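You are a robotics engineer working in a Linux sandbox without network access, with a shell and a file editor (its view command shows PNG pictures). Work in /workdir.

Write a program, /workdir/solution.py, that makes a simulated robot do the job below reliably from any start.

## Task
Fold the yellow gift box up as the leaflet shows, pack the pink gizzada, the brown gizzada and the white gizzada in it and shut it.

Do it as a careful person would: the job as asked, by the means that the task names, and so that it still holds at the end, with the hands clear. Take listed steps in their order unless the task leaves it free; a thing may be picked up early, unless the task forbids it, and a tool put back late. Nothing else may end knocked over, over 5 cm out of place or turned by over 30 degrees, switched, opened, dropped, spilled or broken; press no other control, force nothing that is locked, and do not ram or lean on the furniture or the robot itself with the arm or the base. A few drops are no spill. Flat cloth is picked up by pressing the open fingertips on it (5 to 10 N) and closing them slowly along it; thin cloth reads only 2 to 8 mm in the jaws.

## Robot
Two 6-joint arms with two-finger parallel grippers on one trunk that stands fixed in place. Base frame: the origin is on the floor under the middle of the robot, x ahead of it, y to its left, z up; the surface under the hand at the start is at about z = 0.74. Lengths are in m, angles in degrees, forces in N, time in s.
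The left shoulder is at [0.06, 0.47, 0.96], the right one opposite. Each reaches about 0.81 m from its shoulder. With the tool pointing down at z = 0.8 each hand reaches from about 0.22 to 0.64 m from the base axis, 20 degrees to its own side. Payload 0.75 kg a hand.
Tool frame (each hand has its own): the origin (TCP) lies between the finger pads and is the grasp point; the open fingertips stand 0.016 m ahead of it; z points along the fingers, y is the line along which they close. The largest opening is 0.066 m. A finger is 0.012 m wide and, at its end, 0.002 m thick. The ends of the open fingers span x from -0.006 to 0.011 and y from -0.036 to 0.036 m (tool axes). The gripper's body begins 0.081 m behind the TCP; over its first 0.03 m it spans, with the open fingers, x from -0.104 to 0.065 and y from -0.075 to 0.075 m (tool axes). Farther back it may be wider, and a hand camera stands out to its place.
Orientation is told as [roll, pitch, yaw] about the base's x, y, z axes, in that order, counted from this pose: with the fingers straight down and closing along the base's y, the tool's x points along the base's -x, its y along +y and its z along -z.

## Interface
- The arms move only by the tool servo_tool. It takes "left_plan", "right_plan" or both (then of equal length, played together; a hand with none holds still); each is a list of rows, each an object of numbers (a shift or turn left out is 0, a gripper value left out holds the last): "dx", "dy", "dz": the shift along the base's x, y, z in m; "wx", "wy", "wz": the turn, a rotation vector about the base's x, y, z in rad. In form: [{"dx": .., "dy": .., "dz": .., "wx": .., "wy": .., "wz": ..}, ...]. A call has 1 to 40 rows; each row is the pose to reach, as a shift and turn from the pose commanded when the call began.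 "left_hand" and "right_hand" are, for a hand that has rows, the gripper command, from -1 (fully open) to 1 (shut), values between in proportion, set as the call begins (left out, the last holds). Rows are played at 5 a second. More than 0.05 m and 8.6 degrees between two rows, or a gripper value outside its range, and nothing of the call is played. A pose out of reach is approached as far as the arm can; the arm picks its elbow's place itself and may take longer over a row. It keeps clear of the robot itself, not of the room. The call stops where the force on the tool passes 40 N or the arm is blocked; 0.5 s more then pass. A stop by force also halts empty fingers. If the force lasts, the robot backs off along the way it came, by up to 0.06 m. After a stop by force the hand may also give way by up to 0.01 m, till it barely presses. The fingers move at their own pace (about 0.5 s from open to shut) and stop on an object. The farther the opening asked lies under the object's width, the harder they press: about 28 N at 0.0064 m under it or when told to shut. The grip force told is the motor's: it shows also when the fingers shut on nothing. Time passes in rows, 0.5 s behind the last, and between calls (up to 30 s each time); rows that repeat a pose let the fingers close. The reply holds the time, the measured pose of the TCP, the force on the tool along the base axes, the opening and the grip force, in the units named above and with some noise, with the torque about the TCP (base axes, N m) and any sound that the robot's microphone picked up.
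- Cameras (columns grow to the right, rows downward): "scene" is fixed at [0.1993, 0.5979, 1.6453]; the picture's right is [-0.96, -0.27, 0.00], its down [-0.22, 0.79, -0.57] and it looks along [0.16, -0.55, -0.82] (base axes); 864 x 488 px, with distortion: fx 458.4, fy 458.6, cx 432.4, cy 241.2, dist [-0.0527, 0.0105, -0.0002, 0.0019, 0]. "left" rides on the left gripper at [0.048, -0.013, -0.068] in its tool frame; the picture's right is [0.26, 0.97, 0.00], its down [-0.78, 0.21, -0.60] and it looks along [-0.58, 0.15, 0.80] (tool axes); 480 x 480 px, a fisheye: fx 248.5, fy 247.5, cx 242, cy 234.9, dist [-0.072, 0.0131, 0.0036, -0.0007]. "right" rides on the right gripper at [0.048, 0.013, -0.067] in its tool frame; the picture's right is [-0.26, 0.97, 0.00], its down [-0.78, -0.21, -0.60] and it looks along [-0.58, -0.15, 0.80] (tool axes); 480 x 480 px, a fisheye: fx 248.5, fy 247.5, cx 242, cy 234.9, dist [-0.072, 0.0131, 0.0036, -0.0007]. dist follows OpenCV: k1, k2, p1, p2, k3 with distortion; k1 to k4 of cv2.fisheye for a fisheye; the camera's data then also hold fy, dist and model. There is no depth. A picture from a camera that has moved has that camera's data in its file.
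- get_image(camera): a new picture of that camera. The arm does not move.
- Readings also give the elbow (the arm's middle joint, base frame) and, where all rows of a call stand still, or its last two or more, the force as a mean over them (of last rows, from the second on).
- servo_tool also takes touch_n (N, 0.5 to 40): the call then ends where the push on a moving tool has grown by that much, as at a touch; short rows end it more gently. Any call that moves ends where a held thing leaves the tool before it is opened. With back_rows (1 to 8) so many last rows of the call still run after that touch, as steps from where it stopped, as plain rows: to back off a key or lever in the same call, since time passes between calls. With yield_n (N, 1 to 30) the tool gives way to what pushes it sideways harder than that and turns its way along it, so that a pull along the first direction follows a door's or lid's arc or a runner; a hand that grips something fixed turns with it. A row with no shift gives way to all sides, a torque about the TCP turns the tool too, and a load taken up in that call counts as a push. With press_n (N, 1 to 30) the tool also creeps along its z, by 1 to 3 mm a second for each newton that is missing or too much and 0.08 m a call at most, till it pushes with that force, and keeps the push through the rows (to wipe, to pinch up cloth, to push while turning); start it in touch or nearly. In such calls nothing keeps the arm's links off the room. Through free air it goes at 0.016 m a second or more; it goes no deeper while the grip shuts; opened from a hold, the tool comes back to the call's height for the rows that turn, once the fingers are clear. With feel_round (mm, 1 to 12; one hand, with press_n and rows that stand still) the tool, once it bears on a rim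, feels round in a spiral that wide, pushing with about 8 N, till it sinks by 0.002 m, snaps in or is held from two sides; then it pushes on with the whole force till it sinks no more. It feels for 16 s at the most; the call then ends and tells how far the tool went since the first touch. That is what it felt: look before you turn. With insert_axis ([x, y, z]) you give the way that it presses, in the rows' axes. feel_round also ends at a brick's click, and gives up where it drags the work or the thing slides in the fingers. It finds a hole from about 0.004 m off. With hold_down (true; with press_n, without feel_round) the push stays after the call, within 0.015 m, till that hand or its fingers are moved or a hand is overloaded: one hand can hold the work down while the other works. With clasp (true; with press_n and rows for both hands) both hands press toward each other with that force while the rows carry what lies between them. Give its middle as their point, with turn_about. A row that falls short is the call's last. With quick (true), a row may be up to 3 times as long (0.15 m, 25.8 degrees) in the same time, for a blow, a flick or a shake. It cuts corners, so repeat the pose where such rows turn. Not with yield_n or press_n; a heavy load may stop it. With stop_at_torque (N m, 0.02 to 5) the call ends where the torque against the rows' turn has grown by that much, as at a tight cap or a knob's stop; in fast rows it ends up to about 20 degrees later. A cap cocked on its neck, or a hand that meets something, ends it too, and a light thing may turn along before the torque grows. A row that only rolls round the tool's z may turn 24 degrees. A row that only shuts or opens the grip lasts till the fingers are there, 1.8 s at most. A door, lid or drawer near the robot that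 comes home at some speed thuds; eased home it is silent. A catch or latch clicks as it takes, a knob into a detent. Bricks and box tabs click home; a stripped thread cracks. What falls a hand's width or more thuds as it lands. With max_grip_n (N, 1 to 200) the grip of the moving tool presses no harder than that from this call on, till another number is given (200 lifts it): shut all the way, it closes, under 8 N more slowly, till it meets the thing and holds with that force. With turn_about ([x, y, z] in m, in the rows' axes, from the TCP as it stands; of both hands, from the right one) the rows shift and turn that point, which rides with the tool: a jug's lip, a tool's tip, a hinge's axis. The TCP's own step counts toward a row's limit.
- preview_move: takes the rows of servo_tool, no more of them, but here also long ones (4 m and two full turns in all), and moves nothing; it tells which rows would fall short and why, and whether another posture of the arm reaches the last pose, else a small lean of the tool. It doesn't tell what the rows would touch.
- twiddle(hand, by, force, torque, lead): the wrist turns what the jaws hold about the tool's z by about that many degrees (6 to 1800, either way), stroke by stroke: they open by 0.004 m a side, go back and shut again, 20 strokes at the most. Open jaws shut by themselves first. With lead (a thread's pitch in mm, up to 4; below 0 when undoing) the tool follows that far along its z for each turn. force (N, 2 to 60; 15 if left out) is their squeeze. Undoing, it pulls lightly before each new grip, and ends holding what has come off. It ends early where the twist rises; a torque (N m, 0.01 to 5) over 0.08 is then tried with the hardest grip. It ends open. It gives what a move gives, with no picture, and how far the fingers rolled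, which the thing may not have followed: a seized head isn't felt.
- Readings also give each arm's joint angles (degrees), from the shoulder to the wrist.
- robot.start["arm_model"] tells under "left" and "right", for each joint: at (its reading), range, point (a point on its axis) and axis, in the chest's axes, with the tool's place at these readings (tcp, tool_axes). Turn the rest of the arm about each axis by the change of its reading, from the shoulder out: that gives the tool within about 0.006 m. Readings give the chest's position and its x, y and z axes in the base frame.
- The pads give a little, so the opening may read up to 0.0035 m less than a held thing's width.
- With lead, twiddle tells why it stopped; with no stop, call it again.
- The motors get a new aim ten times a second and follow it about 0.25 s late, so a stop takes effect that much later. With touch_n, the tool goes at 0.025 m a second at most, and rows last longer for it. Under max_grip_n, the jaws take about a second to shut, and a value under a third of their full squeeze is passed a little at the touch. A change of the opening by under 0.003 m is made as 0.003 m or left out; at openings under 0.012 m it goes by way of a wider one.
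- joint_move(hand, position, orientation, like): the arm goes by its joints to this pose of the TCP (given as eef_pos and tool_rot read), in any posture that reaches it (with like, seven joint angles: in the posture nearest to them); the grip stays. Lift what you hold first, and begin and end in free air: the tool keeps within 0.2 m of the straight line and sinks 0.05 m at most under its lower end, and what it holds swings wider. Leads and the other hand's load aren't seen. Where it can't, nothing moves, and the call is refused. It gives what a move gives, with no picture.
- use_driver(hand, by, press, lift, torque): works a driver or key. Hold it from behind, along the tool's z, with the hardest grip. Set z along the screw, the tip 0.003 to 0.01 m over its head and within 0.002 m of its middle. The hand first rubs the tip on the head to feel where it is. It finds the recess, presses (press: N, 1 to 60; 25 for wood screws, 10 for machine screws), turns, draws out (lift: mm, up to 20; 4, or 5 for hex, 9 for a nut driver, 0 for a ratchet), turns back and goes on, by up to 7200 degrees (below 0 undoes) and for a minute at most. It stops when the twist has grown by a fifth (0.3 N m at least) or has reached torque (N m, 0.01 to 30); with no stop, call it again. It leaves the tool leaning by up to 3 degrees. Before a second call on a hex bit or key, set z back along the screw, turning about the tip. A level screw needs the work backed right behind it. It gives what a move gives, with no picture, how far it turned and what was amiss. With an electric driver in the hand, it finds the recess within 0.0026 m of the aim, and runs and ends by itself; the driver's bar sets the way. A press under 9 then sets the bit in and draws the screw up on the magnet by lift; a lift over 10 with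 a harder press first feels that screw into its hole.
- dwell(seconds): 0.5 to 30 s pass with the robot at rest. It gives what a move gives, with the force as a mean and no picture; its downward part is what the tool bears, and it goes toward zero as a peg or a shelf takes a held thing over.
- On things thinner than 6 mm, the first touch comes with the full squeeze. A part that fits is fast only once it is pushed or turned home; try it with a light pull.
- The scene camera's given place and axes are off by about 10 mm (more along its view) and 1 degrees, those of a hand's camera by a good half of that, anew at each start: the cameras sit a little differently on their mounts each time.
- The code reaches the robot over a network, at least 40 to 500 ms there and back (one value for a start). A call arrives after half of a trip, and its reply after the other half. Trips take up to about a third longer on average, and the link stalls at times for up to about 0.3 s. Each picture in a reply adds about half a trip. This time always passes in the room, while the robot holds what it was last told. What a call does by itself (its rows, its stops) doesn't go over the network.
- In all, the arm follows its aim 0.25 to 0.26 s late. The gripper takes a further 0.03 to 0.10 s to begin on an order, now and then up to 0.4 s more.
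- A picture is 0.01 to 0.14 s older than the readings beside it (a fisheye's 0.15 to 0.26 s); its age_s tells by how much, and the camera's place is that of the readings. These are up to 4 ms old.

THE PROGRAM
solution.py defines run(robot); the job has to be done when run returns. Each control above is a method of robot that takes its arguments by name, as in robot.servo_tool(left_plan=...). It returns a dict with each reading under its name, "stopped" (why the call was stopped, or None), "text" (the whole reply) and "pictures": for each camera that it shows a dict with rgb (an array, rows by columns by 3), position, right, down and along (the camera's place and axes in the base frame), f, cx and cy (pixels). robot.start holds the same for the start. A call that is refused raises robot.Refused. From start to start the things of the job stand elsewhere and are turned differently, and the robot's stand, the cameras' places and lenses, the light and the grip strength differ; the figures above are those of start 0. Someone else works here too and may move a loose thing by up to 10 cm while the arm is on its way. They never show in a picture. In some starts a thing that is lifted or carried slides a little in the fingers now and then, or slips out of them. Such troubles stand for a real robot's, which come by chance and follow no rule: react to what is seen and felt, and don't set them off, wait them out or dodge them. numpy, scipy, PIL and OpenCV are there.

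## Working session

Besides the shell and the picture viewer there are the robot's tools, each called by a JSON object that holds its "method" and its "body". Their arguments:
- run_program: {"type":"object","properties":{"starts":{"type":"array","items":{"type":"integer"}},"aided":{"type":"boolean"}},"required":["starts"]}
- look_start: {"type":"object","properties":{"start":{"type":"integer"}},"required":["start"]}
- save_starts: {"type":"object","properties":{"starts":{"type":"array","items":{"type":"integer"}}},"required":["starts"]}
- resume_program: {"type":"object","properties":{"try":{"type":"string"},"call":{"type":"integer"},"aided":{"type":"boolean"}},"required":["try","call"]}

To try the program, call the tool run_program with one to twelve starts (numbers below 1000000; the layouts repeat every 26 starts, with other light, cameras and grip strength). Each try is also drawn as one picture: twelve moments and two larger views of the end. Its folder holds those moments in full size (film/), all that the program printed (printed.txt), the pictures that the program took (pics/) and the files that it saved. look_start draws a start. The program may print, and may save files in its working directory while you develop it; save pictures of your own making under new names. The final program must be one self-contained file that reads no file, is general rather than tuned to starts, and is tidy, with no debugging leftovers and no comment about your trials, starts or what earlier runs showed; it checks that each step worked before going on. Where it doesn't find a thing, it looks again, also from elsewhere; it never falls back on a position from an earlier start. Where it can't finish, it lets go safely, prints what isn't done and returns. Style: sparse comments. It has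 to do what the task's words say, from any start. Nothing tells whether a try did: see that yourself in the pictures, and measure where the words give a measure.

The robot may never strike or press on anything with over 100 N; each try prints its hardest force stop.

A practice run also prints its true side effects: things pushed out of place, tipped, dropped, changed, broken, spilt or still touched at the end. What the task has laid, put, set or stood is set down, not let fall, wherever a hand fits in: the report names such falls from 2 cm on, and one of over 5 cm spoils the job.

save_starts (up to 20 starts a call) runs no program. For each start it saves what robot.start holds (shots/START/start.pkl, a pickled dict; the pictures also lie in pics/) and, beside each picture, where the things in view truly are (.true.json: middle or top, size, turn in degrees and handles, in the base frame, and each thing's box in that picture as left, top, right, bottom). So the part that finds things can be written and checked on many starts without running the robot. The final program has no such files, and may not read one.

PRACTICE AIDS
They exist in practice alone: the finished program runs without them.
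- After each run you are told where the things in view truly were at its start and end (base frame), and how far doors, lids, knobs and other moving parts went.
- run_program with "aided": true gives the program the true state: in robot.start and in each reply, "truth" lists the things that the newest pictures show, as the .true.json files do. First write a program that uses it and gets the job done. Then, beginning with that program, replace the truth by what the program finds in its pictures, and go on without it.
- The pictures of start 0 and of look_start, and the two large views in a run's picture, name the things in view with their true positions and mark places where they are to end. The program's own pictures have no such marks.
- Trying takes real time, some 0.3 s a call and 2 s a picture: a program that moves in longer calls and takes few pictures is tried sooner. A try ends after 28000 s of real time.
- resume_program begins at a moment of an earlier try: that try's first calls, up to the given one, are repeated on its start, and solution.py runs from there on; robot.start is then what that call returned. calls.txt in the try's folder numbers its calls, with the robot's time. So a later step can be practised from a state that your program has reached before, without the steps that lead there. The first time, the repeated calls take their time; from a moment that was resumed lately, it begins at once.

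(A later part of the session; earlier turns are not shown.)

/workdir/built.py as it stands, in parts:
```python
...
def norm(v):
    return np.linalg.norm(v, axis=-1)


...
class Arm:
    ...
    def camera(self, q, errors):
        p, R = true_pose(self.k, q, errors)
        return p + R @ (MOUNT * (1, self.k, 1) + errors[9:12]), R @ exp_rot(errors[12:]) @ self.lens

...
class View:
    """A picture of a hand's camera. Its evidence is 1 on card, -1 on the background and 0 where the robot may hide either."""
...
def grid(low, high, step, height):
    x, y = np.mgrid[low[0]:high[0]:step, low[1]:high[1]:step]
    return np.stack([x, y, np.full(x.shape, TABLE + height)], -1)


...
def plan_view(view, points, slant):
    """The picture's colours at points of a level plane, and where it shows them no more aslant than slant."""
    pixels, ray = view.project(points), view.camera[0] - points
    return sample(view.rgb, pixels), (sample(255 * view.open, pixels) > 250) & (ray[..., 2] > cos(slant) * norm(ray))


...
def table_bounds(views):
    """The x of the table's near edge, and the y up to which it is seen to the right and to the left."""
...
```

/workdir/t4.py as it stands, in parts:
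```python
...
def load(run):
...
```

{"method": "run_program", "body": {"starts": [1,11,15,8], "aided": true}}

```text
start 1: the program ran to its end; ended at 297 s after 184 calls; force stops 0; side effects: none; picture: runs/067_start1/film.png
truly, at the start (base frame, m): yellow gift box middle [0.445, -0.013, 0.741], turned -24.0 degrees; pink gizzada middle [0.456, 0.298, 0.749], turned 120.0 degrees; yellow gift box inside top [0.446, -0.009, 0.743], turned -24.0 degrees; brown gizzada middle [0.228, 0.328, 0.749], turned 169.0 degrees; white gizzada middle [0.378, -0.366, 0.749], turned -156.0 degrees; yellow gift box left front ear middle [0.298, -0.028, 0.741], turned to -0.0 degrees (shut 90.0, open 0.0); yellow gift box front wall middle [0.414, -0.082, 0.741], turned to 0.0 degrees (shut 90.0, open 0.0); yellow gift box left outer wall middle [0.324, 0.042, 0.741], turned to -0.0 degrees (shut 90.0, open 0.0); yellow gift box left wall top middle [0.299, 0.053, 0.741], turned to 0.0 degrees (shut 90.0, open 0.0); yellow gift box left lid wing middle [0.403, 0.171, 0.741], turned to 0.0 degrees (shut 90.0, open 0.0); yellow gift box left inner wall middle [0.275, 0.064, 0.741], turned to 0.0 degrees (shut 90.0, open 0.0); yellow gift box left back ear middle [0.36, 0.107, 0.741], turned to 0.0 degrees (shut 90.0, open 0.0); yellow gift box right front ear middle [0.53, -0.133, 0.741], turned to -0.0 degrees (shut 90.0, open 0.0); yellow gift box back wall middle [0.476, 0.056, 0.741], turned to -0.0 degrees (shut 90.0, open 0.0); yellow gift box lid middle [0.507, 0.123, 0.741], turned to -0.0 degrees (shut 90.0, open 0.0); yellow gift box tuck flap middle [0.536, 0.187, 0.741], turned to 0.0 degrees (shut 90.0, open 0.0)
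truly, at the end (base frame, m): yellow gift box middle [0.368, -0.018, 0.742], turned -80.0 degrees; pink gizzada middle [0.454, 0.339, 0.749], turned 121.0 degrees; yellow gift box inside top [0.372, -0.018, 0.743], turned -80.0 degrees; brown gizzada middle [0.366, 0.329, 0.749], turned 48.0 degrees; white gizzada middle [0.378, -0.366, 0.749], turned -156.0 degrees; yellow gift box right outer wall middle [0.391, -0.149, 0.742], turned to 0.1 degrees (shut 90.0, open 0.0); yellow gift box left wall top middle [0.34, 0.139, 0.742], turned to -0.0 degrees (shut 90.0, open 0.0); yellow gift box left outer wall middle [0.345, 0.112, 0.742], turned to 0.1 degrees (shut 90.0, open 0.0); yellow gift box right wall top middle [0.396, -0.176, 0.742], turned to -0.0 degrees (shut 90.0, open 0.0); yellow gift box left inner wall middle [0.336, 0.165, 0.742], turned to -0.0 degrees (shut 90.0, open 0.0); yellow gift box left back ear middle [0.419, 0.12, 0.742], turned to 0.1 degrees (shut 90.0, open 0.0); yellow gift box right front ear middle [0.317, -0.156, 0.742], turned to 0.1 degrees (shut 90.0, open 0.0); yellow gift box right inner wall middle [0.401, -0.202, 0.742], turned to -0.0 degrees (shut 90.0, open 0.0); yellow gift box right back ear middle [0.463, -0.13, 0.742], turned to 0.1 degrees (shut 90.0, open 0.0); yellow gift box left front ear middle [0.273, 0.094, 0.742], turned to 0.0 degrees (shut 90.0, open 0.0); yellow gift box left lid wing middle [0.497, 0.12, 0.742], turned to 0.1 degrees (shut 90.0, open 0.0)
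truly, parts that move: yellow gift box left front ear turns from 90 (shut) to 0 (open) degrees: -0 at the start, -0 to -0 on the way, 0 at the end; yellow gift box front wall turns from 90 (shut) to 0 (open) degrees: 0 at the start, 0 to 0.1 on the way, 0 at the end; yellow gift box left outer wall turns from 90 (shut) to 0 (open) degrees: -0 at the start, -0 to 0.1 on the way, 0.1 at the end; yellow gift box left wall top turns from 90 (shut) to 0 (open) degrees: 0 at the start, 0 to 0 on the way, -0 at the end; yellow gift box left lid wing turns from 90 (shut) to 0 (open) degrees: 0 at the start, 0 to 0.1 on the way, 0.1 at the end; yellow gift box left inner wall turns from 90 (shut) to 0 (open) degrees: 0 at the start, 0 to 0 on the way, -0 at the end; yellow gift box left back ear turns from 90 (shut) to 0 (open) degrees: 0 at the start, 0 to 0.1 on the way, 0.1 at the end; yellow gift box right front ear turns from 90 (shut) to 0 (open) degrees: -0 at the start, -0 to 0.1 on the way, 0.1 at the end

start 11: the program ran to its end; ended at 290 s after 184 calls; force stops 0; side effects: none; picture: runs/067_start11/film.png
truly, at the start (base frame, m): yellow gift box middle [0.443, -0.12, 0.741], turned 111.0 degrees; pink gizzada middle [0.531, 0.242, 0.749], turned -106.0 degrees; yellow gift box inside top [0.439, -0.122, 0.743], turned 111.0 degrees; brown gizzada middle [0.409, 0.201, 0.749], turned -171.0 degrees; white gizzada middle [0.338, -0.379, 0.749], turned -99.0 degrees; yellow gift box left lid wing middle [0.342, -0.28, 0.741], turned to 0.0 degrees (shut 90.0, open 0.0); yellow gift box lid middle [0.303, -0.173, 0.741], turned to -0.0 degrees (shut 90.0, open 0.0); yellow gift box back wall middle [0.372, -0.147, 0.741], turned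 to -0.0 degrees (shut 90.0, open 0.0); yellow gift box left back ear middle [0.418, -0.265, 0.741], turned to 0.0 degrees (shut 90.0, open 0.0); yellow gift box tuck flap middle [0.237, -0.197, 0.741], turned to 0.0 degrees (shut 90.0, open 0.0); yellow gift box left outer wall middle [0.489, -0.244, 0.741], turned to -0.0 degrees (shut 90.0, open 0.0); yellow gift box left wall top middle [0.499, -0.27, 0.741], turned to 0.0 degrees (shut 90.0, open 0.0); yellow gift box right inner wall middle [0.377, 0.054, 0.741], turned to 0.0 degrees (shut 90.0, open 0.0); yellow gift box right wall top middle [0.386, 0.03, 0.741], turned to 0.0 degrees (shut 90.0, open 0.0); yellow gift box left inner wall middle [0.508, -0.295, 0.741], turned to 0.0 degrees (shut 90.0, open 0.0); yellow gift box right outer wall middle [0.396, 0.004, 0.741], turned to -0.0 degrees (shut 90.0, open 0.0)
truly, at the end (base frame, m): yellow gift box middle [0.407, 0.044, 0.742], turned -146.0 degrees; pink gizzada middle [0.451, 0.335, 0.749], turned -76.0 degrees; yellow gift box inside top [0.409, 0.04, 0.743], turned -146.0 degrees; brown gizzada middle [0.364, 0.346, 0.749], turned -110.0 degrees; white gizzada middle [0.338, -0.379, 0.749], turned -99.0 degrees; yellow gift box right lid wing middle [0.396, -0.145, 0.742], turned to 0.1 degrees (shut 90.0, open 0.0); yellow gift box front wall middle [0.365, 0.106, 0.742], turned to 0.1 degrees (shut 90.0, open 0.0); yellow gift box right back ear middle [0.342, -0.089, 0.742], turned to 0.2 degrees (shut 90.0, open 0.0); yellow gift box left front ear middle [0.471, 0.176, 0.742], turned to 0.1 degrees (shut 90.0, open 0.0); yellow gift box lid middle [0.49, -0.081, 0.741], turned to 0.0 degrees (shut 90.0, open 0.0); yellow gift box right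 outer wall middle [0.297, -0.03, 0.742], turned to 0.0 degrees (shut 90.0, open 0.0); yellow gift box right wall top middle [0.274, -0.045, 0.742], turned to 0.0 degrees (shut 90.0, open 0.0); yellow gift box left outer wall middle [0.517, 0.117, 0.742], turned to 0.1 degrees (shut 90.0, open 0.0); yellow gift box back wall middle [0.449, -0.019, 0.742], turned to -0.0 degrees (shut 90.0, open 0.0); yellow gift box right inner wall middle [0.252, -0.06, 0.742], turned to -0.0 degrees (shut 90.0, open 0.0); yellow gift box tuck flap middle [0.529, -0.139, 0.742], turned to 0.0 degrees (shut 90.0, open 0.0)
truly, parts that move: yellow gift box left lid wing turns from 90 (shut) to 0 (open) degrees: 0 at the start, 0 to 0.1 on the way, 0.1 at the end; yellow gift box lid turns from 90 (shut) to 0 (open) degrees: -0 at the start, -0 to -0 on the way, 0 at the end; yellow gift box back wall turns from 90 (shut) to 0 (open) degrees: -0 at the start, -0 to -0 on the way, -0 at the end; yellow gift box left back ear turns from 90 (shut) to 0 (open) degrees: 0 at the start, 0 to 0.1 on the way, 0.1 at the end; yellow gift box tuck flap turns from 90 (shut) to 0 (open) degrees: 0 at the start, 0 to 0 on the way, 0 at the end; yellow gift box left outer wall turns from 90 (shut) to 0 (open) degrees: -0 at the start, -0 to 0.1 on the way, 0.1 at the end; yellow gift box left wall top turns from 90 (shut) to 0 (open) degrees: 0 at the start, 0 to 0 on the way, 0 at the end; yellow gift box right inner wall turns from 90 (shut) to 0 (open) degrees: 0 at the start, 0 to 0 on the way, -0 at the end

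start 15: the program ran to its end; ended at 415 s after 215 calls; force stops 0; side effects: pink gizzada broken; brown gizzada broken; picture: runs/067_start15/film.png
truly, at the start (base frame, m): yellow gift box middle [0.352, -0.083, 0.741], turned -94.0 degrees; pink gizzada middle [0.655, 0.154, 0.749], turned 58.0 degrees; yellow gift box inside top [0.356, -0.083, 0.743], turned -94.0 degrees; brown gizzada middle [0.461, 0.248, 0.749], turned -130.0 degrees; white gizzada middle [0.579, -0.298, 0.749], turned -20.0 degrees; yellow gift box left inner wall middle [0.364, 0.103, 0.741], turned to 0.0 degrees (shut 90.0, open 0.0); yellow gift box left wall top middle [0.362, 0.077, 0.741], turned to 0.0 degrees (shut 90.0, open 0.0); yellow gift box left outer wall middle [0.36, 0.05, 0.741], turned to -0.0 degrees (shut 90.0, open 0.0); yellow gift box left front ear middle [0.286, 0.049, 0.741], turned to -0.0 degrees (shut 90.0, open 0.0); yellow gift box left back ear middle [0.434, 0.04, 0.741], turned to 0.0 degrees (shut 90.0, open 0.0); yellow gift box right outer wall middle [0.344, -0.215, 0.741], turned to -0.0 degrees (shut 90.0, open 0.0); yellow gift box right back ear middle [0.418, -0.214, 0.741], turned to 0.0 degrees (shut 90.0, open 0.0); yellow gift box right wall top middle [0.342, -0.242, 0.741], turned to 0.0 degrees (shut 90.0, open 0.0); yellow gift box right inner wall middle [0.341, -0.269, 0.741], turned to 0.0 degrees (shut 90.0, open 0.0); yellow gift box right front ear middle [0.27, -0.205, 0.741], turned to -0.0 degrees (shut 90.0, open 0.0); yellow gift box back wall middle [0.428, -0.087, 0.741], turned to -0.0 degrees (shut 90.0, open 0.0)
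truly, at the end (base frame, m): yellow gift box middle [0.352, -0.083, 0.741], turned -94.0 degrees; pink gizzada middle [0.461, 0.323, 0.747], turned 116.0 degrees; yellow gift box inside top [0.356, -0.083, 0.743], turned -94.0 degrees; brown gizzada middle [0.358, 0.353, 0.747], turned -143.0 degrees; white gizzada middle [0.579, -0.298, 0.749], turned -20.0 degrees; yellow gift box left outer wall middle [0.36, 0.05, 0.741], turned to -0.0 degrees (shut 90.0, open 0.0); yellow gift box left wall top middle [0.362, 0.077, 0.741], turned to 0.0 degrees (shut 90.0, open 0.0); yellow gift box right outer wall middle [0.344, -0.215, 0.741], turned to -0.0 degrees (shut 90.0, open 0.0); yellow gift box left inner wall middle [0.364, 0.103, 0.741], turned to 0.0 degrees (shut 90.0, open 0.0); yellow gift box right wall top middle [0.342, -0.242, 0.741], turned to 0.0 degrees (shut 90.0, open 0.0); yellow gift box right back ear middle [0.418, -0.214, 0.741], turned to 0.0 degrees (shut 90.0, open 0.0); yellow gift box right inner wall middle [0.341, -0.269, 0.741], turned to 0.0 degrees (shut 90.0, open 0.0); yellow gift box left back ear middle [0.434, 0.04, 0.741], turned to 0.0 degrees (shut 90.0, open 0.0); yellow gift box left front ear middle [0.286, 0.049, 0.741], turned to -0.0 degrees (shut 90.0, open 0.0); yellow gift box right front ear middle [0.27, -0.205, 0.741], turned to -0.0 degrees (shut 90.0, open 0.0); yellow gift box right lid wing middle [0.495, -0.206, 0.741], turned to 0.0 degrees (shut 90.0, open 0.0)
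truly, parts that move: yellow gift box left inner wall turns from 90 (shut) to 0 (open) degrees: 0 at the start, 0 to 0 on the way, 0 at the end; yellow gift box left wall top turns from 90 (shut) to 0 (open) degrees: 0 at the start, 0 to 0 on the way, 0 at the end; yellow gift box left outer wall turns from 90 (shut) to 0 (open) degrees: -0 at the start, -0 to -0 on the way, -0 at the end; yellow gift box left front ear turns from 90 (shut) to 0 (open) degrees: -0 at the start, -0 to -0 on the way, -0 at the end; yellow gift box left back ear turns from 90 (shut) to 0 (open) degrees: 0 at the start, 0 to 0 on the way, 0 at the end; yellow gift box right outer wall turns from 90 (shut) to 0 (open) degrees: -0 at the start, -0 to -0 on the way, -0 at the end; yellow gift box right back ear turns from 90 (shut) to 0 (open) degrees: 0 at the start, 0 to 0 on the way, 0 at the end; yellow gift box right wall top turns from 90 (shut) to 0 (open) degrees: 0 at the start, 0 to 0 on the way, 0 at the end

start 8: the program ran to its end; ended at 653 s after 365 calls; force stops 0; side effects: none; picture: runs/067_start8/film.png
truly, at the start (base frame, m): yellow gift box middle [0.291, -0.113, 0.741], turned -93.0 degrees; pink gizzada middle [0.278, 0.245, 0.749], turned -2.0 degrees; yellow gift box inside top [0.295, -0.113, 0.743], turned -93.0 degrees; brown gizzada middle [0.441, 0.219, 0.749], turned 52.0 degrees; white gizzada middle [0.411, -0.407, 0.749], turned 18.0 degrees; yellow gift box left inner wall middle [0.301, 0.073, 0.741], turned to 0.0 degrees (shut 90.0, open 0.0); yellow gift box left wall top middle [0.3, 0.046, 0.741], turned to 0.0 degrees (shut 90.0, open 0.0); yellow gift box left outer wall middle [0.298, 0.019, 0.741], turned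 to -0.0 degrees (shut 90.0, open 0.0); yellow gift box left back ear middle [0.372, 0.009, 0.741], turned to 0.0 degrees (shut 90.0, open 0.0); yellow gift box left front ear middle [0.224, 0.018, 0.741], turned to -0.0 degrees (shut 90.0, open 0.0); yellow gift box left lid wing middle [0.448, -0.008, 0.741], turned to 0.0 degrees (shut 90.0, open 0.0); yellow gift box right back ear middle [0.358, -0.244, 0.741], turned to 0.0 degrees (shut 90.0, open 0.0); yellow gift box right outer wall middle [0.283, -0.245, 0.741], turned to -0.0 degrees (shut 90.0, open 0.0); yellow gift box right wall top middle [0.282, -0.273, 0.741], turned to 0.0 degrees (shut 90.0, open 0.0); yellow gift box right inner wall middle [0.28, -0.299, 0.741], turned to 0.0 degrees (shut 90.0, open 0.0); yellow gift box right lid wing middle [0.435, -0.236, 0.741], turned to 0.0 degrees (shut 90.0, open 0.0)
truly, at the end (base frame, m): yellow gift box middle [0.391, 0.015, 0.741], turned -90.0 degrees; pink gizzada middle [0.441, 0.342, 0.749], turned -92.0 degrees; yellow gift box inside top [0.395, 0.015, 0.743], turned -90.0 degrees; white gizzada middle [0.411, -0.407, 0.749], turned 18.0 degrees; yellow gift box right lid wing middle [0.442, -0.1, 0.841], turned to 2.3 degrees (shut 90.0, open 0.0); yellow gift box left lid wing middle [0.443, 0.129, 0.841], turned to 1.3 degrees (shut 90.0, open 0.0); yellow gift box tuck flap middle [0.444, 0.014, 0.91], turned to 0.0 degrees (shut 90.0, open 0.0); yellow gift box right wall top middle [0.39, -0.09, 0.79], turned to 83.5 degrees (shut 90.0, open 0.0); yellow gift box left wall top middle [0.391, 0.12, 0.79], turned to 79.7 degrees (shut 90.0, open 0.0); yellow gift box lid middle [0.443, 0.015, 0.839], turned to -0.1 degrees (shut 90.0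, open 0.0); yellow gift box right outer wall middle [0.39, -0.094, 0.766], turned to 89.4 degrees (shut 90.0, open 0.0); yellow gift box right inner wall middle [0.39, -0.087, 0.767], turned to 95.6 degrees (shut 90.0, open 0.0); yellow gift box left inner wall middle [0.391, 0.116, 0.767], turned to 99.3 degrees (shut 90.0, open 0.0); yellow gift box left outer wall middle [0.391, 0.123, 0.766], turned to 89.5 degrees (shut 90.0, open 0.0); yellow gift box back wall middle [0.442, 0.015, 0.766], turned to 89.4 degrees (shut 90.0, open 0.0); yellow gift box front wall middle [0.339, 0.015, 0.765], turned to 90.1 degrees (shut 90.0, open 0.0)
truly, parts that move: yellow gift box left inner wall turns from 90 (shut) to 0 (open) degrees: 0 at the start, 0 to 106.5 on the way, 99.3 at the end; yellow gift box left wall top turns from 90 (shut) to 0 (open) degrees: 0 at the start, 0 to 99 on the way, 79.7 at the end; yellow gift box left outer wall turns from 90 (shut) to 0 (open) degrees: -0 at the start, -0 to 90.7 on the way, 89.5 at the end; yellow gift box left back ear turns from 90 (shut) to 0 (open) degrees: 0 at the start, -37.9 to 172 on the way, 89.4 at the end; yellow gift box left front ear turns from 90 (shut) to 0 (open) degrees: -0 at the start, -71.3 to 172 on the way, 89.4 at the end; yellow gift box left lid wing turns from 90 (shut) to 0 (open) degrees: 0 at the start, 0 to 1.4 on the way, 1.3 at the end; yellow gift box right back ear turns from 90 (shut) to 0 (open) degrees: 0 at the start, -37.9 to 172 on the way, 89.4 at the end; yellow gift box right outer wall turns from 90 (shut) to 0 (open) degrees: -0 at the start, -2.3 to 90.8 on the way, 89.4 at the end
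```

```bash
cd /workdir && cat p.sh; for s in 1 11; do echo "=== $s"; grep -v "~" runs/067_start$s/printed.txt | sed 's/np.float64//g; s/  */ /g; s/\[ /[/g' | cut -c1-260 | grep -v "^ *$" | tail -42; done
```

```text
#!/bin/bash
for d in runs/${1}*; do [ $(ls -d runs/${1}* | wc -l) -gt 1 ] && echo "## $d"; grep -v '^\s*$' $d/printed.txt | cut -c1-${2:-260}; done
=== 1
128 down | l [-214 277 6] e[0 0 0] w44 g2 | brown [-208.2 274.8 10. ] | box d[2.8 -4.8] -0.6 
130 set | l [-215 277 38] e[-1 -1 -2] w66 g0 | brown [-207.7 276.1 9. ] | box d[2.8 -4.8] -0.6 
 agreement 0.98
134 looked | l [-37 136 209] e[1 0 1] w66 g0 | r [75 -119 207] e[0 0 0] w66 g0 | box d[3. -4.6] -0.6 
 seen [443.8 -7.6 -23.9] 
== square the blank up call 134 t 225.7
136 on | l [-65 73 6] e[0 -1 -1] w0 g26 | r [66 -4 7] e[1 0 1] w0 g26 | box d[3. -4.5] -0.6 
139 dragged | l [-60 78 6] e[2 -1 -1] w0 g25 | r [59 -16 7] e[-4 -7 0] w0 g26 | box d[39.7 67.9] 47.6 
 agreement 0.986
144 looked | l [-152 99 206] e[-1 1 -1] w66 g0 | r [38 -109 209] e[2 1 1] w66 g0 | box d[4.4 -3.2] -0.7 
 seen [418.9 -34. -41.9] 
== square the blank up call 144 t 241.2
146 on | l [-70 64 6] e[0 0 0] w0 g26 | r [71 7 7] e[1 1 1] w0 g26 | box d[4.5 -2.4] -0.6 
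149 dragged | l [-67 69 6] e[2 1 0] w0 g26 | r [63 -6 8] e[-5 -8 1] w0 g26 | box d[35.8 45.2] 31.1 
 agreement 0.984
154 looked | l [-157 68 206] e[0 0 -1] w66 g0 | r [81 -78 208] e[0 0 0] w66 g0 | box d[4.9 -1.7] -0.6 
 seen [396. -29.6 -58.3] 
== square the blank up call 154 t 256.1
156 on | l [-74 54 6] e[-1 -1 0] w0 g26 | r [74 16 7] e[2 0 1] w0 g24 | box d[4.7 -1.5] -0.6 
159 dragged | l [-69 57 6] e[3 1 0] w0 g26 | r [68 6 7] e[-4 -7 0] w0 g25 | box d[25.1 32. ] 21.2 
 agreement 0.985
164 looked | l [-152 49 209] e[1 -1 1] w66 g0 | r [107 -54 208] e[0 1 1] w66 g0 | box d[5. -0.3] -0.6 L=1
 seen [382.8 -20.1 -68.2] 
== square the blank up call 164 t 269.9
166 on | l [-75 47 6] e[-1 -1 0] w0 g22 | r [74 22 7] e[0 1 1] w0 g26 | box d[5.1 -0.2] -0.7 
169 dragged | l [-72 50 6] e[2 0 0] w0 g22 | r [71 14 7] e[-3 -6 1] w0 g26 | box d[22.1 22.9] 15.3 
 agreement 0.985
174 looked | l [-153 42 207] e[-1 1 -1] w66 g0 | r [118 -34 208] e[1 0 0] w66 g0 | box d[5. 0.2] -0.5 L=-1
 seen [373.9 -17.7 -74.4] 
== square the blank up call 174 t 283.5
176 on | l [-75 44 6] e[0 -1 -1] w0 g25 | r [75 27 7] e[0 2 0] w0 g24 | box d[5. 0.2] -0.5 
179 dragged | l [-72 44 6] e[2 -2 0] w0 g25 | r [73 19 7] e[-1 -6 0] w0 g25 | box d[18.6 15.9] 10.1 
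 agreement 0.983
184 looked | l [-151 32 207] e[-1 -1 0] w66 g0 | r [126 -17 209] e[1 1 1] w66 g0 | box d[4.7 0.4] -0.6 
 seen [366.8 -13.7 -79.4] 
== FAILED Traceback (most recent call last):
 File "/workdir/dev.py", line 177, in whole
 job.work();save('SUCCESS');job.note()
 File "/workdir/main.py", line 262, in work
 raise Trouble('several attempts have failed')
core.Trouble: several attempts have failed
184 exc | box d[4.7 0.4] -0.6 
=== 11
134 looked | l [123 -69 204] e[-1 0 -3] w66 g0 | r [-137 29 208] e[1 -1 1] w66 g0 | box d[-1.3 -2.2] -0.1 
 seen [440.2 -119.7 110.7] 
== square the blank up call 134 t 211.4
136 on | l [23 -38 7] e[-2 1 0] w0 g25 | r [-25 106 6] e[0 -2 0] w0 g25 | box d[-1.3 -2.2] -0.2 
139 dragged | l [30 -33 7] e[0 2 1] w0 g25 | r [-31 103 6] e[1 -2 -1] w0 g25 | box d[-66.3 39.2] -61.2 
 agreement 0.984
144 looked | l [129 -89 208] e[1 -1 0] w66 g0 | r [-32 139 209] e[1 -1 1] w66 g0 | box d[-2.2 -1. ] -0.1 
 seen [446. 25.5 144.7] 
== square the blank up call 144 t 227.8
146 on | l [-20 -38 7] e[0 1 0] w0 g25 | r [19 108 6] e[-1 -1 -1] w0 g25 | box d[-2.5 -0.8] -0.1 
149 dragged | l [-7 -44 7] e[6 -4 1] w0 g26 | r [10 105 6] e[-2 -5 -1] w0 g25 | box d[-61.3 54.6] -75.6 
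 agreement 0.757
 agreement 0.981
154 looked | l [85 -95 208] e[1 0 0] w66 g0 | r [9 173 207] e[1 -1 -1] w66 g0 | box d[-2.7 0.2] -0.1 
 seen [432.4 43.5 164.1] 
== square the blank up call 154 t 242.7
156 on | l [-44 -28 7] e[-1 1 0] w0 g25 | r [43 96 5] e[0 -3 -1] w0 g24 | box d[-2.9 0.3] -0.1 
159 dragged | l [-37 -31 7] e[0 1 1] w0 g25 | r [34 98 6] e[-3 -4 -1] w0 g25 | box d[-55.7 62.7] -76.4 
 agreement 0.742
 agreement 0.98
164 looked | l [46 -98 207] e[2 0 0] w66 g0 | r [58 181 207] e[0 0 -1] w66 g0 | box d[-2.5 1. ] -0.1 
 seen [422.1 50.6 -177.2] 
== square the blank up call 164 t 258.6
166 on | l [-58 -14 7] e[-1 1 0] w0 g25 | r [57 86 6] e[-1 0 -1] w0 g25 | box d[-3. 1.6] -0.2 
169 dragged | l [-54 -19 7] e[-1 1 1] w0 g24 | r [50 87 6] e[-3 -3 -1] w0 g24 | box d[-47.6 58.8] -68.9 
 agreement 0.752
 agreement 0.978
174 looked | l [0 -98 207] e[0 0 0] w66 g0 | r [102 162 207] e[1 1 0] w66 g0 | box d[-1.9 1.7] -0.1 
 seen [408. 47.5 -158.8] 
== square the blank up call 174 t 274.0
176 on | l [-64 -5 7] e[0 0 0] w0 g25 | r [65 76 5] e[0 0 -1] w0 g25 | box d[-2. 1.6] -0.1 
179 dragged | l [-58 -14 7] e[3 -4 1] w0 g25 | r [56 76 6] e[-5 -4 -1] w0 g25 | box d[-44.8 54.8] -56.3 
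 agreement 0.978
184 looked | l [-27 -97 208] e[-1 0 0] w66 g0 | r [129 135 207] e[-1 0 -1] w66 g0 | box d[-1.4 2. ] -0.0 
 seen [404.5 44.5 -146.2] 
== FAILED Traceback (most recent call last):
 File "/workdir/dev.py", line 177, in whole
 job.work();save('SUCCESS');job.note()
 File "/workdir/main.py", line 262, in work
 raise Trouble('several attempts have failed')
core.Trouble: several attempts have failed
184 exc | box d[-1.4 2. ] -0.0 
```

```bash
cd /workdir && cat > r.sh <<'EOF'
#!/bin/bash
# r.sh RUN START [width]
cd /workdir; grep -v "~" runs/${1}_start$2/printed.txt | sed 's/np.float64//g; s/  */ /g; s/\[ /[/g' | cut -c1-${3:-220} | grep -v "^ *$"
EOF
chmod +x r.sh; ./r.sh 067 15 | head -90
```

```text
 misfits [1.3 0.6 1.1 1. 0.9 0.5 1.2 0.8 0.8 0.8 1. 1.1 1. 0.9 0.6 0.7 0.6 0.6 1. 0.7 1.1 0.8 0.7 0.5 1.2 0.9 0.5 0.6] [array([0.2, -0. , -0.1, 0.1, -0.2, 0.4, -0.1, -0.1, 0.4, 3.4, 5.2, -14.5, -0.2, -0.2, -0.1]), array(
 cake pink 0.099 [654. 150. 755.5] [220. 122. 143.] -0.2 next 0.0
 cake white 0.047 [578. -300. 755.5] [219. 212. 196.] 0.04 next 0.018
 cake brown 0.043 [458. 244. 755.5] [160. 101. 64.] 0.03 next 0.014
 table 276.0 -256.0 464.0 leaflet [744. -248.] [856. 152.]
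106 | l [-387 -47 231] e[0 0 0] w66 g0 | r [223 -7 231] e[0 0 0] w66 g0 | pink [-257.2 287.8 9. ] | brown [-338.4 88.1 9. ] | white [198.8 241.4 9. ] | box d[-1.3 1.1] 0.2 
== set the pink gizzada aside call 106 t 210.8
While trying to set the pink gizzada aside: the pink gizzada is no longer there.
 agreement 0.98
117 looked | l [-139 11 208] e[1 0 0] w66 g0 | r [139 30 208] e[1 1 0] w66 g0 | pink [-204.1 274.2 9. ] | box d[-1.2 1.1] 0.2 
 seen [351.1 -83.8 -93.7] 
== find the pink gizzada call 117 t 235.2
 cake pink 0.099 [638. 100. 755.5] [201. 115. 136.] -0.19 next 0.0
 cake white 0.052 [578. -298. 755.5] [241. 233. 212.] 0.04 next 0.016
 cake brown 0.034 [286. -252. 755.5] [138. 111. 88.] 0.04 next 0.03
 agreement 0.981
125 looked | l [-140 9 208] e[1 -2 0] w66 g0 | r [139 28 206] e[0 -1 -1] w66 g0 | box d[-1. 0.9] 0.2 
 seen [351.3 -83.6 -93.7] 
== set the pink gizzada aside call 125 t 249.5
 cake pink 0.099 [637.3 98.5 755.5] [187. 102. 123.] -0.21 next 0.0
129 round | l [-201 276 8] e[0 2 1] w66 g0 | box d[-1. 1.] 0.2 
130 gripped | l [-202 274 5] e[-1 1 -2] w47 g3 | pink [-205. 275. 9.] | box d[-1. 1.] 0.2 
131 lifted | l [-203 274 29] e[-1 0 -1] w47 g2 | pink [-204.9 274. 33. ] | box d[-1. 1.] 0.2 
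134 down | l [-426 80 16] e[2 8 10] w45 g2 | pink [-428.7 79. 20. ] | brown [-384. 69.9 6. ] | box d[-1. 1.] 0.2 
136 set | l [-428 72 40] e[1 0 0] w65 g0 | pink [-426.7 79.1 9. ] | brown [-377.8 66.3 7. ] | box d[-1. 1.] 0.2 
 agreement 0.981
140 looked | l [-141 12 208] e[-1 1 0] w65 g0 | r [136 28 208] e[-1 -1 0] w66 g0 | box d[-1.2 1.2] 0.2 
 seen [351. -83.8 -93.8] 
== set the brown gizzada aside call 140 t 289.6
While trying to set the brown gizzada aside: the brown gizzada is no longer there.
 agreement 0.978
151 looked | l [-139 12 208] e[2 1 0] w65 g0 | r [137 29 207] e[0 0 -1] w66 g0 | box d[-1.6 1.2] 0.2 
 seen [350.9 -84.2 -93.7] 
== find the brown gizzada call 151 t 310.4
 cake pink 0.1 [460. 334. 755.5] [221. 119. 140.] -0.2 next 0.0
 cake white 0.052 [578. -298. 755.5] [227. 219. 200.] 0.04 next 0.016
 cake brown 0.056 [444. 286. 755.5] [166. 112. 85.] -0.0 next 0.034
 agreement 0.98
159 looked | l [-139 10 208] e[2 -1 0] w65 g0 | r [139 28 207] e[0 -1 0] w66 g0 | box d[-1.1 1.1] 0.2 
 seen [351.1 -83.7 -93.7] 
== set the brown gizzada aside call 159 t 324.8
 cake brown 0.064 [443.1 287.6 755.5] [147. 94. 64.] 0.01 next 0.0
163 round | l [-378 72 15] e[-2 4 8] w66 g1 | pink [-427. 82.4 5. ] | box d[-1.1 1.1] 0.2 
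164 gripped | l [-379 73 14] e[-3 5 7] w46 g1 | pink [-418.1 84. 4. ] | brown [-378.1 54.5 7. ] | box d[-1.1 1.1] 0.2 
165 lifted | l [-376 66 29] e[0 -2 -1] w36 g0 | pink [-413. 83.3 7. ] | brown [-376.4 44.6 7. ] | box d[-1.1 1.1] 0.2 
While trying to set the brown gizzada aside: the left hand has not got the gizzada.
 agreement 0.978
173 looked | l [-138 10 208] e[2 -1 0] w66 g0 | r [137 29 207] e[-1 -1 0] w66 g0 | box d[-1.1 1.2] 0.3 
 seen [351. -83.7 -93.9] 
== find the brown gizzada call 173 t 352.2
 cake pink 0.1 [462. 320. 755.5] [219. 121. 144.] -0.2 next 0.0
 cake white 0.051 [578. -298. 755.5] [237. 228. 207.] 0.04 next 0.016
 cake brown 0.061 [422. 286. 755.5] [164. 110. 83.] 0.0 next 0.036
 agreement 0.981
181 looked | l [-141 10 208] e[0 0 0] w66 g0 | r [138 28 207] e[0 -1 -1] w66 g0 | box d[-1.4 1. ] 0.2 
 seen [351.2 -84. -93.7] 
== set the brown gizzada aside call 181 t 366.4
 cake pink 0.088 [458.5 321. 755.5] [205. 105. 124.] -0.21 next 0.0
 cake brown 0.066 [420.5 288. 755.5] [151. 97. 67.] 0.01 next 0.002
185 round | l [-376 44 6] e[0 -1 -1] w66 g0 | box d[-1.4 1. ] 0.2 
186 gripped | l [-376 45 6] e[0 0 -1] w46 g3 | brown [-377.7 44.4 7. ] | box d[-1.4 1. ] 0.2 
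187 lifted | l [-378 43 27] e[-2 -2 -3] w46 g2 | brown [-379.6 42.3 29. ] | box d[-1.4 1. ] 0.2 
189 down | l [-435 -21 5] e[-2 -2 -1] w47 g2 | brown [-436.5 -21.6 7. ] | box d[-1.3 1. ] 0.2 
191 set | l [-434 -18 39] e[-1 0 -1] w65 g0 | box d[-1.3 1. ] 0.2 
 agreement 0.982
195 looked | l [-141 11 208] e[0 0 0] w65 g0 | r [138 30 208] e[0 0 1] w66 g0 | box d[-1.2 1.2] 0.2 
 seen [350.9 -83.9 -93.7] 
== set the white gizzada aside call 195 t 393.6
While trying to set the white gizzada aside: there is no room to set the white gizzada aside.
 agreement 0.981
199 looked | l [-139 9 207] e[1 -2 0] w65 g0 | r [138 30 209] e[0 1 1] w66 g0 | box d[-1.3 1.2] 0.2 
 seen [351. -83.9 -93.7] 
== set the white gizzada aside call 199 t 397.9
While trying to set the white gizzada aside: there is no room to set the white gizzada aside.
 agreement 0.977
203 looked | l [-140 10 206] e[0 -1 -1] w65 g0 | r [138 28 208] e[0 -1 0] w66 g0 | box d[-0.9 1.2] 0.2 
 seen [351. -83.5 -93.8] 
== set the white gizzada aside call 203 t 401.8
While trying to set the white gizzada aside: there is no room to set the white gizzada aside.
 agreement 0.981
207 looked | l [-141 11 207] e[0 0 -1] w65 g0 | r [139 29 208] e[1 0 0] w66 g0 | box d[-1.1 1.2] 0.2 
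 seen [350.9 -83.7 -93.7] 
== set the white gizzada aside call 207 t 405.8
While trying to set the white gizzada aside: there is no room to set the white gizzada aside.
 agreement 0.982
211 looked | l [-141 11 207] e[0 0 -1] w65 g0 | r [139 29 207] e[1 0 0] w66 g0 | box d[-1.3 1.3] 0.2 
 seen [350.9 -83.9 -93.8] 
== set the white gizzada aside call 211 t 409.8
While trying to set the white gizzada aside: there is no room to set the white gizzada aside.
 agreement 0.982
```

```bash
cd /workdir && ./r.sh 067 8 | grep -n "==\|While\|!!" | cut -c1-200; ./r.sh 067 8 | tail -42
```

```text
7:== set the pink gizzada aside call 106 t 180.9
17:== set the brown gizzada aside call 120 t 207.3
27:== square the blank up call 134 t 230.6
33:== square the blank up call 144 t 245.0
39:== lift the front wall call 154 t 257.9
47:== fold the front wall call 167 t 277.3
54:== fold the back wall call 181 t 309.7
77:== fold the right ears in call 217 t 393.9
96:== fold the left ears in call 241 t 442.4
115:== raise the left side call 269 t 495.5
127:== roll the left side in call 281 t 520.0
137: !! stopped in row 1 (left hand): the held thing left the tool; the commanded pose is now the measured one []
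141: !! None ['heard: click']
147:== raise the right side call 304 t 557.2
164:== roll the right side in call 328 t 598.3
174: !! stopped in row 1 (right hand): the held thing left the tool; the commanded pose is now the measured one []
179: !! None ['heard: click']
185:== stand the box in the middle call 352 t 637.7
328 looked | r [141 19 208] e[-1 1 0] w66 g0 | box d[2.1 -4.1] -0.1 
 seen [394.9 -8.1 -90. ] ro=50/nan rt=12/nan ri=-3/nan
== roll the right side in call 328 t 598.3
330 upright | r [90 -6 50] e[-2 -1 -3] w48 g0 | box d[2.6 -4. ] -0.1 ri=12 ro=91 rt=69
331 roll 185 | r [91 -5 39] e[5 0 -5] w40 g0 | box d[2.6 -4. ] -0.1 rfe=97 ri=11 rt=90
332 roll 200 | r [91 -5 34] e[2 0 -3] w40 g0 | box d[2.6 -4. ] -0.1 ri=14 rt=99
333 roll 215 | r [90 -5 30] e[0 0 -2] w40 g0 | box d[2.8 -4. ] -0.1 ri=23
334 roll 226 | r [92 -5 26] e[-1 0 0] w40 g0 | box d[2.8 -3.9] -0.1 rbe=96 ri=31
335 roll 236 | r [94 -6 23] e[-2 -1 0] w40 g0 | box d[2.7 -3.9] -0.1 ri=40
336 roll 245 | r [97 -5 21] e[-3 0 1] w36 g0 | box d[2.8 -3.8] -0.0 B=89 rbe=95 rfe=96 ri=48
337 roll 252 | r [100 -5 16] e[-2 0 -1] w33 g0 | box d[2.5 -3.4] 0.2 ri=57
338 roll 260 | r [101 -5 17] e[-4 0 1] w28 g8 | box d[2.9 -3.7] -0.0 rbe=92 rfe=92 ri=68 rt=91
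 !! stopped in row 1 (right hand): the held thing left the tool; the commanded pose is now the measured one []
340 roll 270 | l [-36 -51 18] e[0 0 0] w2 g29 | r [105 -5 18] e[-5 0 3] w20 g6 | box d[2.8 -3.3] 0.2 rbe=94 rfe=94 ri=98 rt=72
341 squeeze | r [105 -5 18] e[-5 0 3] w20 g6 | box d[2.8 -3.3] 0.2 
342 level | r [106 -5 16] e[1 0 -1] w9 g13 | box d[3. -3.] -0.0 rbe=90 rfe=90 ri=108
343 down | r [106 -5 15] e[1 0 -1] w9 g12 | box d[3. -3.] -0.1 ri=106 rt=74
 !! None ['heard: click']
344 down | r [107 -6 5] e[2 -1 -8] w9 g12 | box d[2.9 -3. ] -0.1 ri=99 rt=82
348 free | r [186 -44 100] e[1 1 -1] w44 g0 | box d[3.8 -4.2] -0.3 ri=96 ro=89 rt=84
 agreement 0.94
352 looked | r [141 24 212] e[1 1 1] w66 g0 | box d[2.1 -3.9] 0.1 
 seen [394.6 -9.7 -90.3] ro=84/89 rt=79/84 ri=99/96
== stand the box in the middle call 352 t 637.7
353 placed | l [-34 -52 18] e[3 0 0] w2 g29 | box d[4.4 -4.4] -0.3 rt=85
 agreement 0.939
356 looked | r [135 22 208] e[-2 1 1] w66 g0 | box d[1.7 -3.4] -0.1 
 seen [394.1 17.3 -90.3] 
 agreement 0.941
365 looked | l [-140 19 213] e[1 2 2] w66 g0 | r [140 20 208] e[1 0 0] w66 g0 | box d[2.7 -3.8] -0.0 rt=84
 seen [394.5 17.6 -90.2] ro=84/89 rt=79/84 ri=99/96
 File "/workdir/dev.py", line 169, in attempt
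 Job.attempt(job,*a)
 File "/workdir/main.py", line 254, in attempt
 self.count_cakes(views)
 File "/workdir/main.py", line 159, in count_cakes
 found = find_cakes(views, self.leaflet, middle - 105, middle + 105, 1.5, CARD)
 File "/workdir/sight.py", line 276, in find_cakes
 for view in views:
 ^^^^^
TypeError: 'NoneType' object is not iterable
365 exc | box d[2.7 -3.8] -0.0 
```

View /workdir/runs/067_start15/film.png

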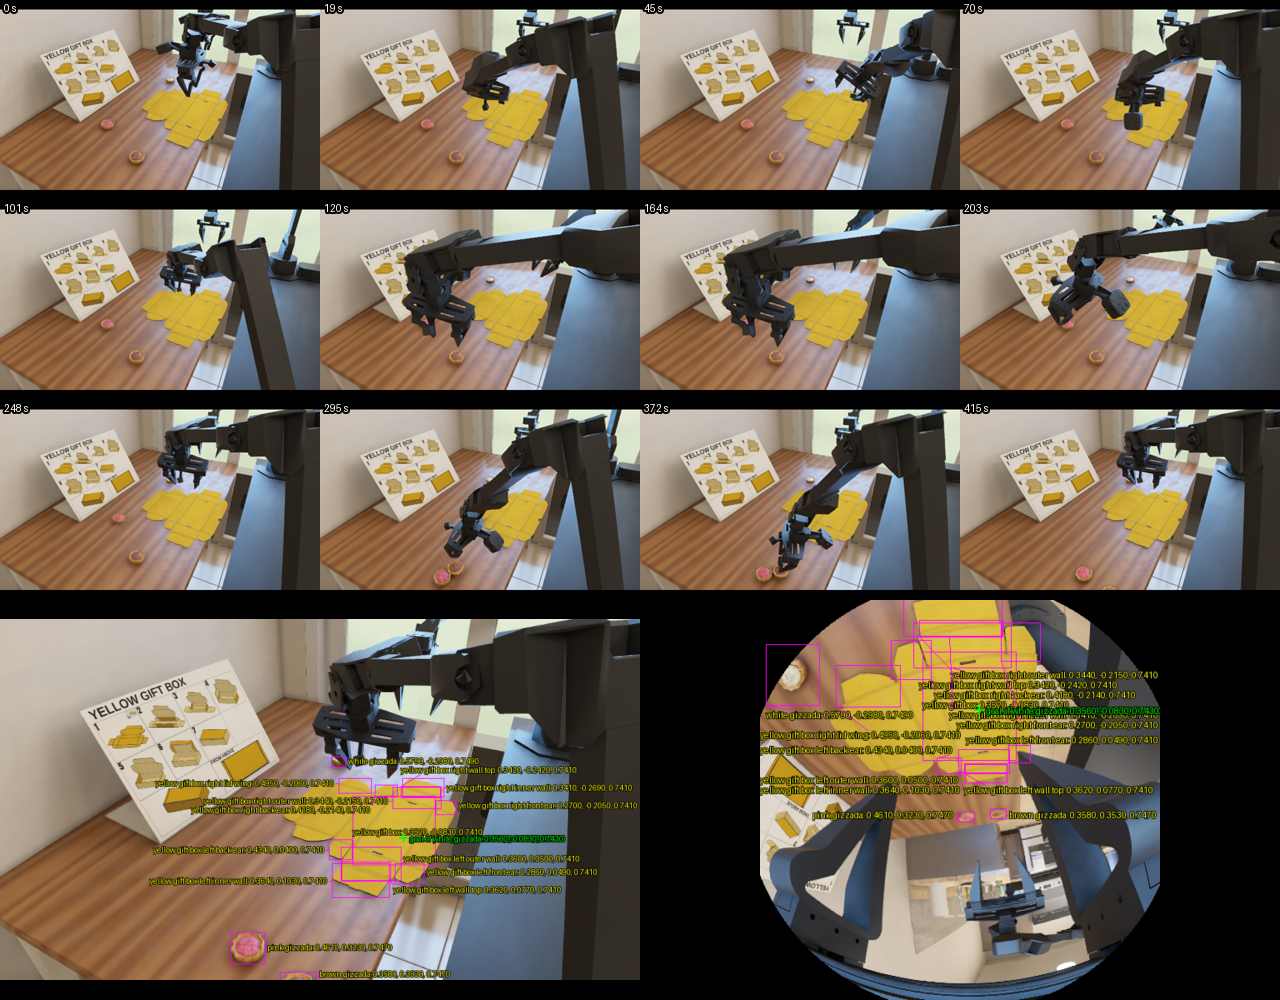

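```bash
cd /workdir && cat > t12.py <<'EOF'
import sys,glob
from dev import *
run=sys.argv[1]
hist=pickle.load(open(f'runs/{run}/hist.pkl','rb'));J=pickle.loads(hist[min(hist)])
views=[]
for f in sorted(glob.glob(f'runs/{run}/view*.pkl')):
    d=pickle.load(open(f,'rb'))
    if d['n']>min(hist) or d['n']<10: continue
    for k in NAME: d['arms'][k].errors=J['arm'][k].errors
    views.append(View(d['picture'],d['arms'],d['k']))
points=grid((100,-620),(900,620),2.,0)
tot=np.zeros(points.shape);cnt=np.zeros(points.shape[:2])
for v in views:
    rgb,seen=plan_view(v,points,55);w=seen/norm(v.camera[0]-points)**6*1e15
    tot+=rgb*w[...,None];cnt+=w
im=(tot/(cnt[...,None]+1e-9))[::-1,::-1]
cv2.imwrite('m.png',cv2.resize(im[...,::-1],None,fx=1.6,fy=1.6))
print(len(views),table_bounds(views))
EOF
python3 t12.py 067_start15; ./r.sh 067 1 | head -6; ./r.sh 067 11 | head -6;./r.sh 067 8 | head -6; cat old/lay.py; cat tab.py | head -40
```

```text
32 (np.float64(276.0), np.float64(-256.0), np.float64(464.0))
 misfits [1. 1.2 1.8 2.2 1.8 0.6 2.2 1.6 1.4 0.9 1.6 1.4 1.2 1. 0.8 1.2 1.6 2.6 1.1 1.5 1.2 1.6 1.3 1.3 1.4 0.8 1.2 0.8] [array([0.4, 0.4, -0.6, -2.5, 2.3, 0.1, 0. , 1.5, -0.8, -7.4, 0.9, 4.2, -0.2, -0.8, 0. ]), array([0
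 cake pink 0.099 [452. 302. 755.5] [225. 129. 159.] -0.21 next 0.0
 cake white 0.041 [382. -360. 755.5] [233. 228. 226.] -0.0 next 0.02
 cake brown 0.04 [224. 330. 755.5] [149. 99. 68.] 0.02 next 0.013
 table 176.0 -332.0 468.0 leaflet [688. -352.] [856. 136.]
106 | l [-231 241 231] e[-1 0 0] w66 g0 | r [16 -319 230] e[-1 -1 -1] w66 g0 | pink [-111.8 284.7 9. ] | brown [-332.5 219.9 9. ] | white [85.4 -354.2 9. ] | box d[3.7 -4.4] -0.6 
 misfits [0.9 1.6 1.9 1.7 1.4 1.2 1.3 2.2 4.7 1.5 1. 1.9 1.4 1.4 0.6 0.8 1. 2. 0.9 1.5 2.2 1.2 0.8 1. 1.4 0.9 0.8 0.7] [array([-0.1, 0.1, 0. , 0.1, 0.7, 1.2, 0.2, 1.4, 0.5, 2.4, -0.6, -2.8, -0.1, -0.7, -0.1]), array([0.3
 cake pink 0.099 [530. 244. 755.5] [223. 118. 134.] -0.19 next 0.0
 cake white 0.053 [336. -376. 755.5] [210. 202. 194.] 0.01 next 0.019
 cake brown 0.06 [406. 202. 755.5] [172. 118. 93.] -0.01 next 0.014
 table 176.0 -440.0 468.0 leaflet [624. -256.] [856. 216.]
106 | l [435 -47 231] e[-2 0 0] w66 g0 | r [-134 170 231] e[1 1 0] w66 g0 | pink [306.1 -212.2 9. ] | brown [310.8 -83.6 9. ] | white [-206.7 187.7 9. ] | box d[-1.4 -1.7] -0.1 
 misfits [0.6 0.6 1.2 1. 0.6 0.2 0.8 1. 0.8 0.7 0.7 1.3 0.5 0.8 1. 1.2 0.7 1.2 0.6 0.7 1.3 2. 1.2 0.5 1.6 1.7 0.7 0.8] [array([-0.4, 0.2, -0.1, 0.3, -0.4, 2.2, 0.2, 0.1, 0.3, -4.2, -1.3, 4.1, -0. , -0.1, -0.1]), array([0
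 cake pink 0.1 [280. 246. 755.5] [207. 107. 130.] -0.21 next 0.0
 cake white 0.046 [416. -404. 755.5] [214. 207. 193.] 0.03 next 0.018
 cake brown 0.052 [444. 220. 755.5] [148. 98. 76.] -0.01 next 0.018
 table 180.0 -392.0 416.0 leaflet [656. -392.] [856. 136.]
106 | l [-418 11 230] e[1 -1 -1] w66 g0 | r [191 44 231] e[-1 -1 0] w66 g0 | pink [-355.6 -36.3 9. ] | brown [-338.4 127.9 9. ] | white [288.3 131.6 9. ] | box d[1.3 -4.2] -0.1 
import sys; sys.path.insert(0,'/workdir')
from geo import *
import cam,pickle
ims=[]
for i in range(26):
    T=cam.truth(i);im=np.full((280,330,3),255,np.uint8)
    px=lambda p:np.int32(np.c_[165-np.atleast_2d(p)[:,1]/4,260-np.atleast_2d(p)[:,0]/4])
    b=T['yellow gift box'];B=Box();B.place=vec(*np.array(b['centre'][:2])*1000,b['yaw'])
    for n,v in PANELS.items(): cv2.fillPoly(im,[px(B.world(np.c_[v[4],np.zeros(len(v[4]))]))],(40,200,240))
    o=f"{i:2d} box {B.place.round()} "
    for n,c in (('pink',(200,100,255)),('brown',(30,70,120)),('white',(150,150,150))):
        g=T.get(n+' gizzada')
        if g: p=np.array(g['centre'])*1000;cv2.circle(im,tuple(map(int,px(p)[0])),6,c,-1);o+=f'{n[0]}{p[:2].round()} '
    l=T.get('gift box leaflet')
    if l:
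        p=np.array(l['centre'])*1000;R=about(2,l['yaw']);sz=np.array(l['size'])*1000
        cv2.polylines(im,[px(np.array([(a*sz[0]/2,c*sz[1]/2,0) for a,c in((1,1),(1,-1),(-1,-1),(-1,1))])@R.T+p)],True,(0,0,0));o+=f"leaf {p.round()} {l['yaw']} {sz.round()}"
    cv2.line(im,(0,260-48),(330,260-48),(0,0,255));cv2.putText(im,str(i),(5,20),0,.6,(0,0,0),2)
    for y in(-470,470): cv2.circle(im,tuple(map(int,px((60,y))[0])),4,(0,0,0),-1)
    ims.append(im[30:]);cv2.putText(ims[-1],str(i),(5,20),0,.6,(0,0,0),2);print(o)
ims+=[np.zeros_like(ims[0])]*4
cv2.imwrite('m.png',np.vstack([np.hstack(ims[i:i+5]) for i in range(0,30,5)]))
import json,glob,pickle,sys
import numpy as np
P={}
for i in sorted(int(p.split('/')[1]) for p in glob.glob('shots/*')):
    T={}
    for c in ('scene','left','right'):
        for t in json.load(open(f'shots/{i}/pics/000_{c}.true.json'))['things']: T[t['name']]=t
    d=pickle.load(open(f'shots/{i}/start.pkl','rb'))
    b=T.get('yellow gift box')
    if i>12: print(i,b['centre'],b['yaw'],[ (n[:2],T[n+' gizzada']['centre'][:2]) for n in ('pink','brown','white') if n+' gizzada' in T], np.round(d['pictures']['scene']['position'],2), d['pictures']['scene']['f'])
    a=np.radians(b['yaw']);R=np.array([[np.cos(a),-np.sin(a),0],[np.sin(a),np.cos(a),0],[0,0,1]])
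    for n,t in T.items():
        if 'pivot' in t:
            f=lambda p:R.T@(np.array(p)-b['centre'])*1000
            P.setdefault(n,[]).append(np.r_[f(t['centre'])[:2],f(t['pivot'])[:2],(R.T@t['axis'])[:2],f(t['handles'][0])[:2] if 'handles' in t else [0,0]])
        if 'inside' in n: P.setdefault(n,[]).append(R.T@(np.array(t['top'])-b['centre'])*1000)
np.set_printoptions(precision=1,suppress=True,linewidth=200)
for n in sorted(P): print(n[16:].ljust(20),len(P[n]),np.mean(P[n],0),np.std(P[n],0).max().round(1))[ WARN:0@1.956] global loadsave.cpp:1063 imwrite_ Unsupported depth image for selected encoder is fallbacked to CV_8U.
```

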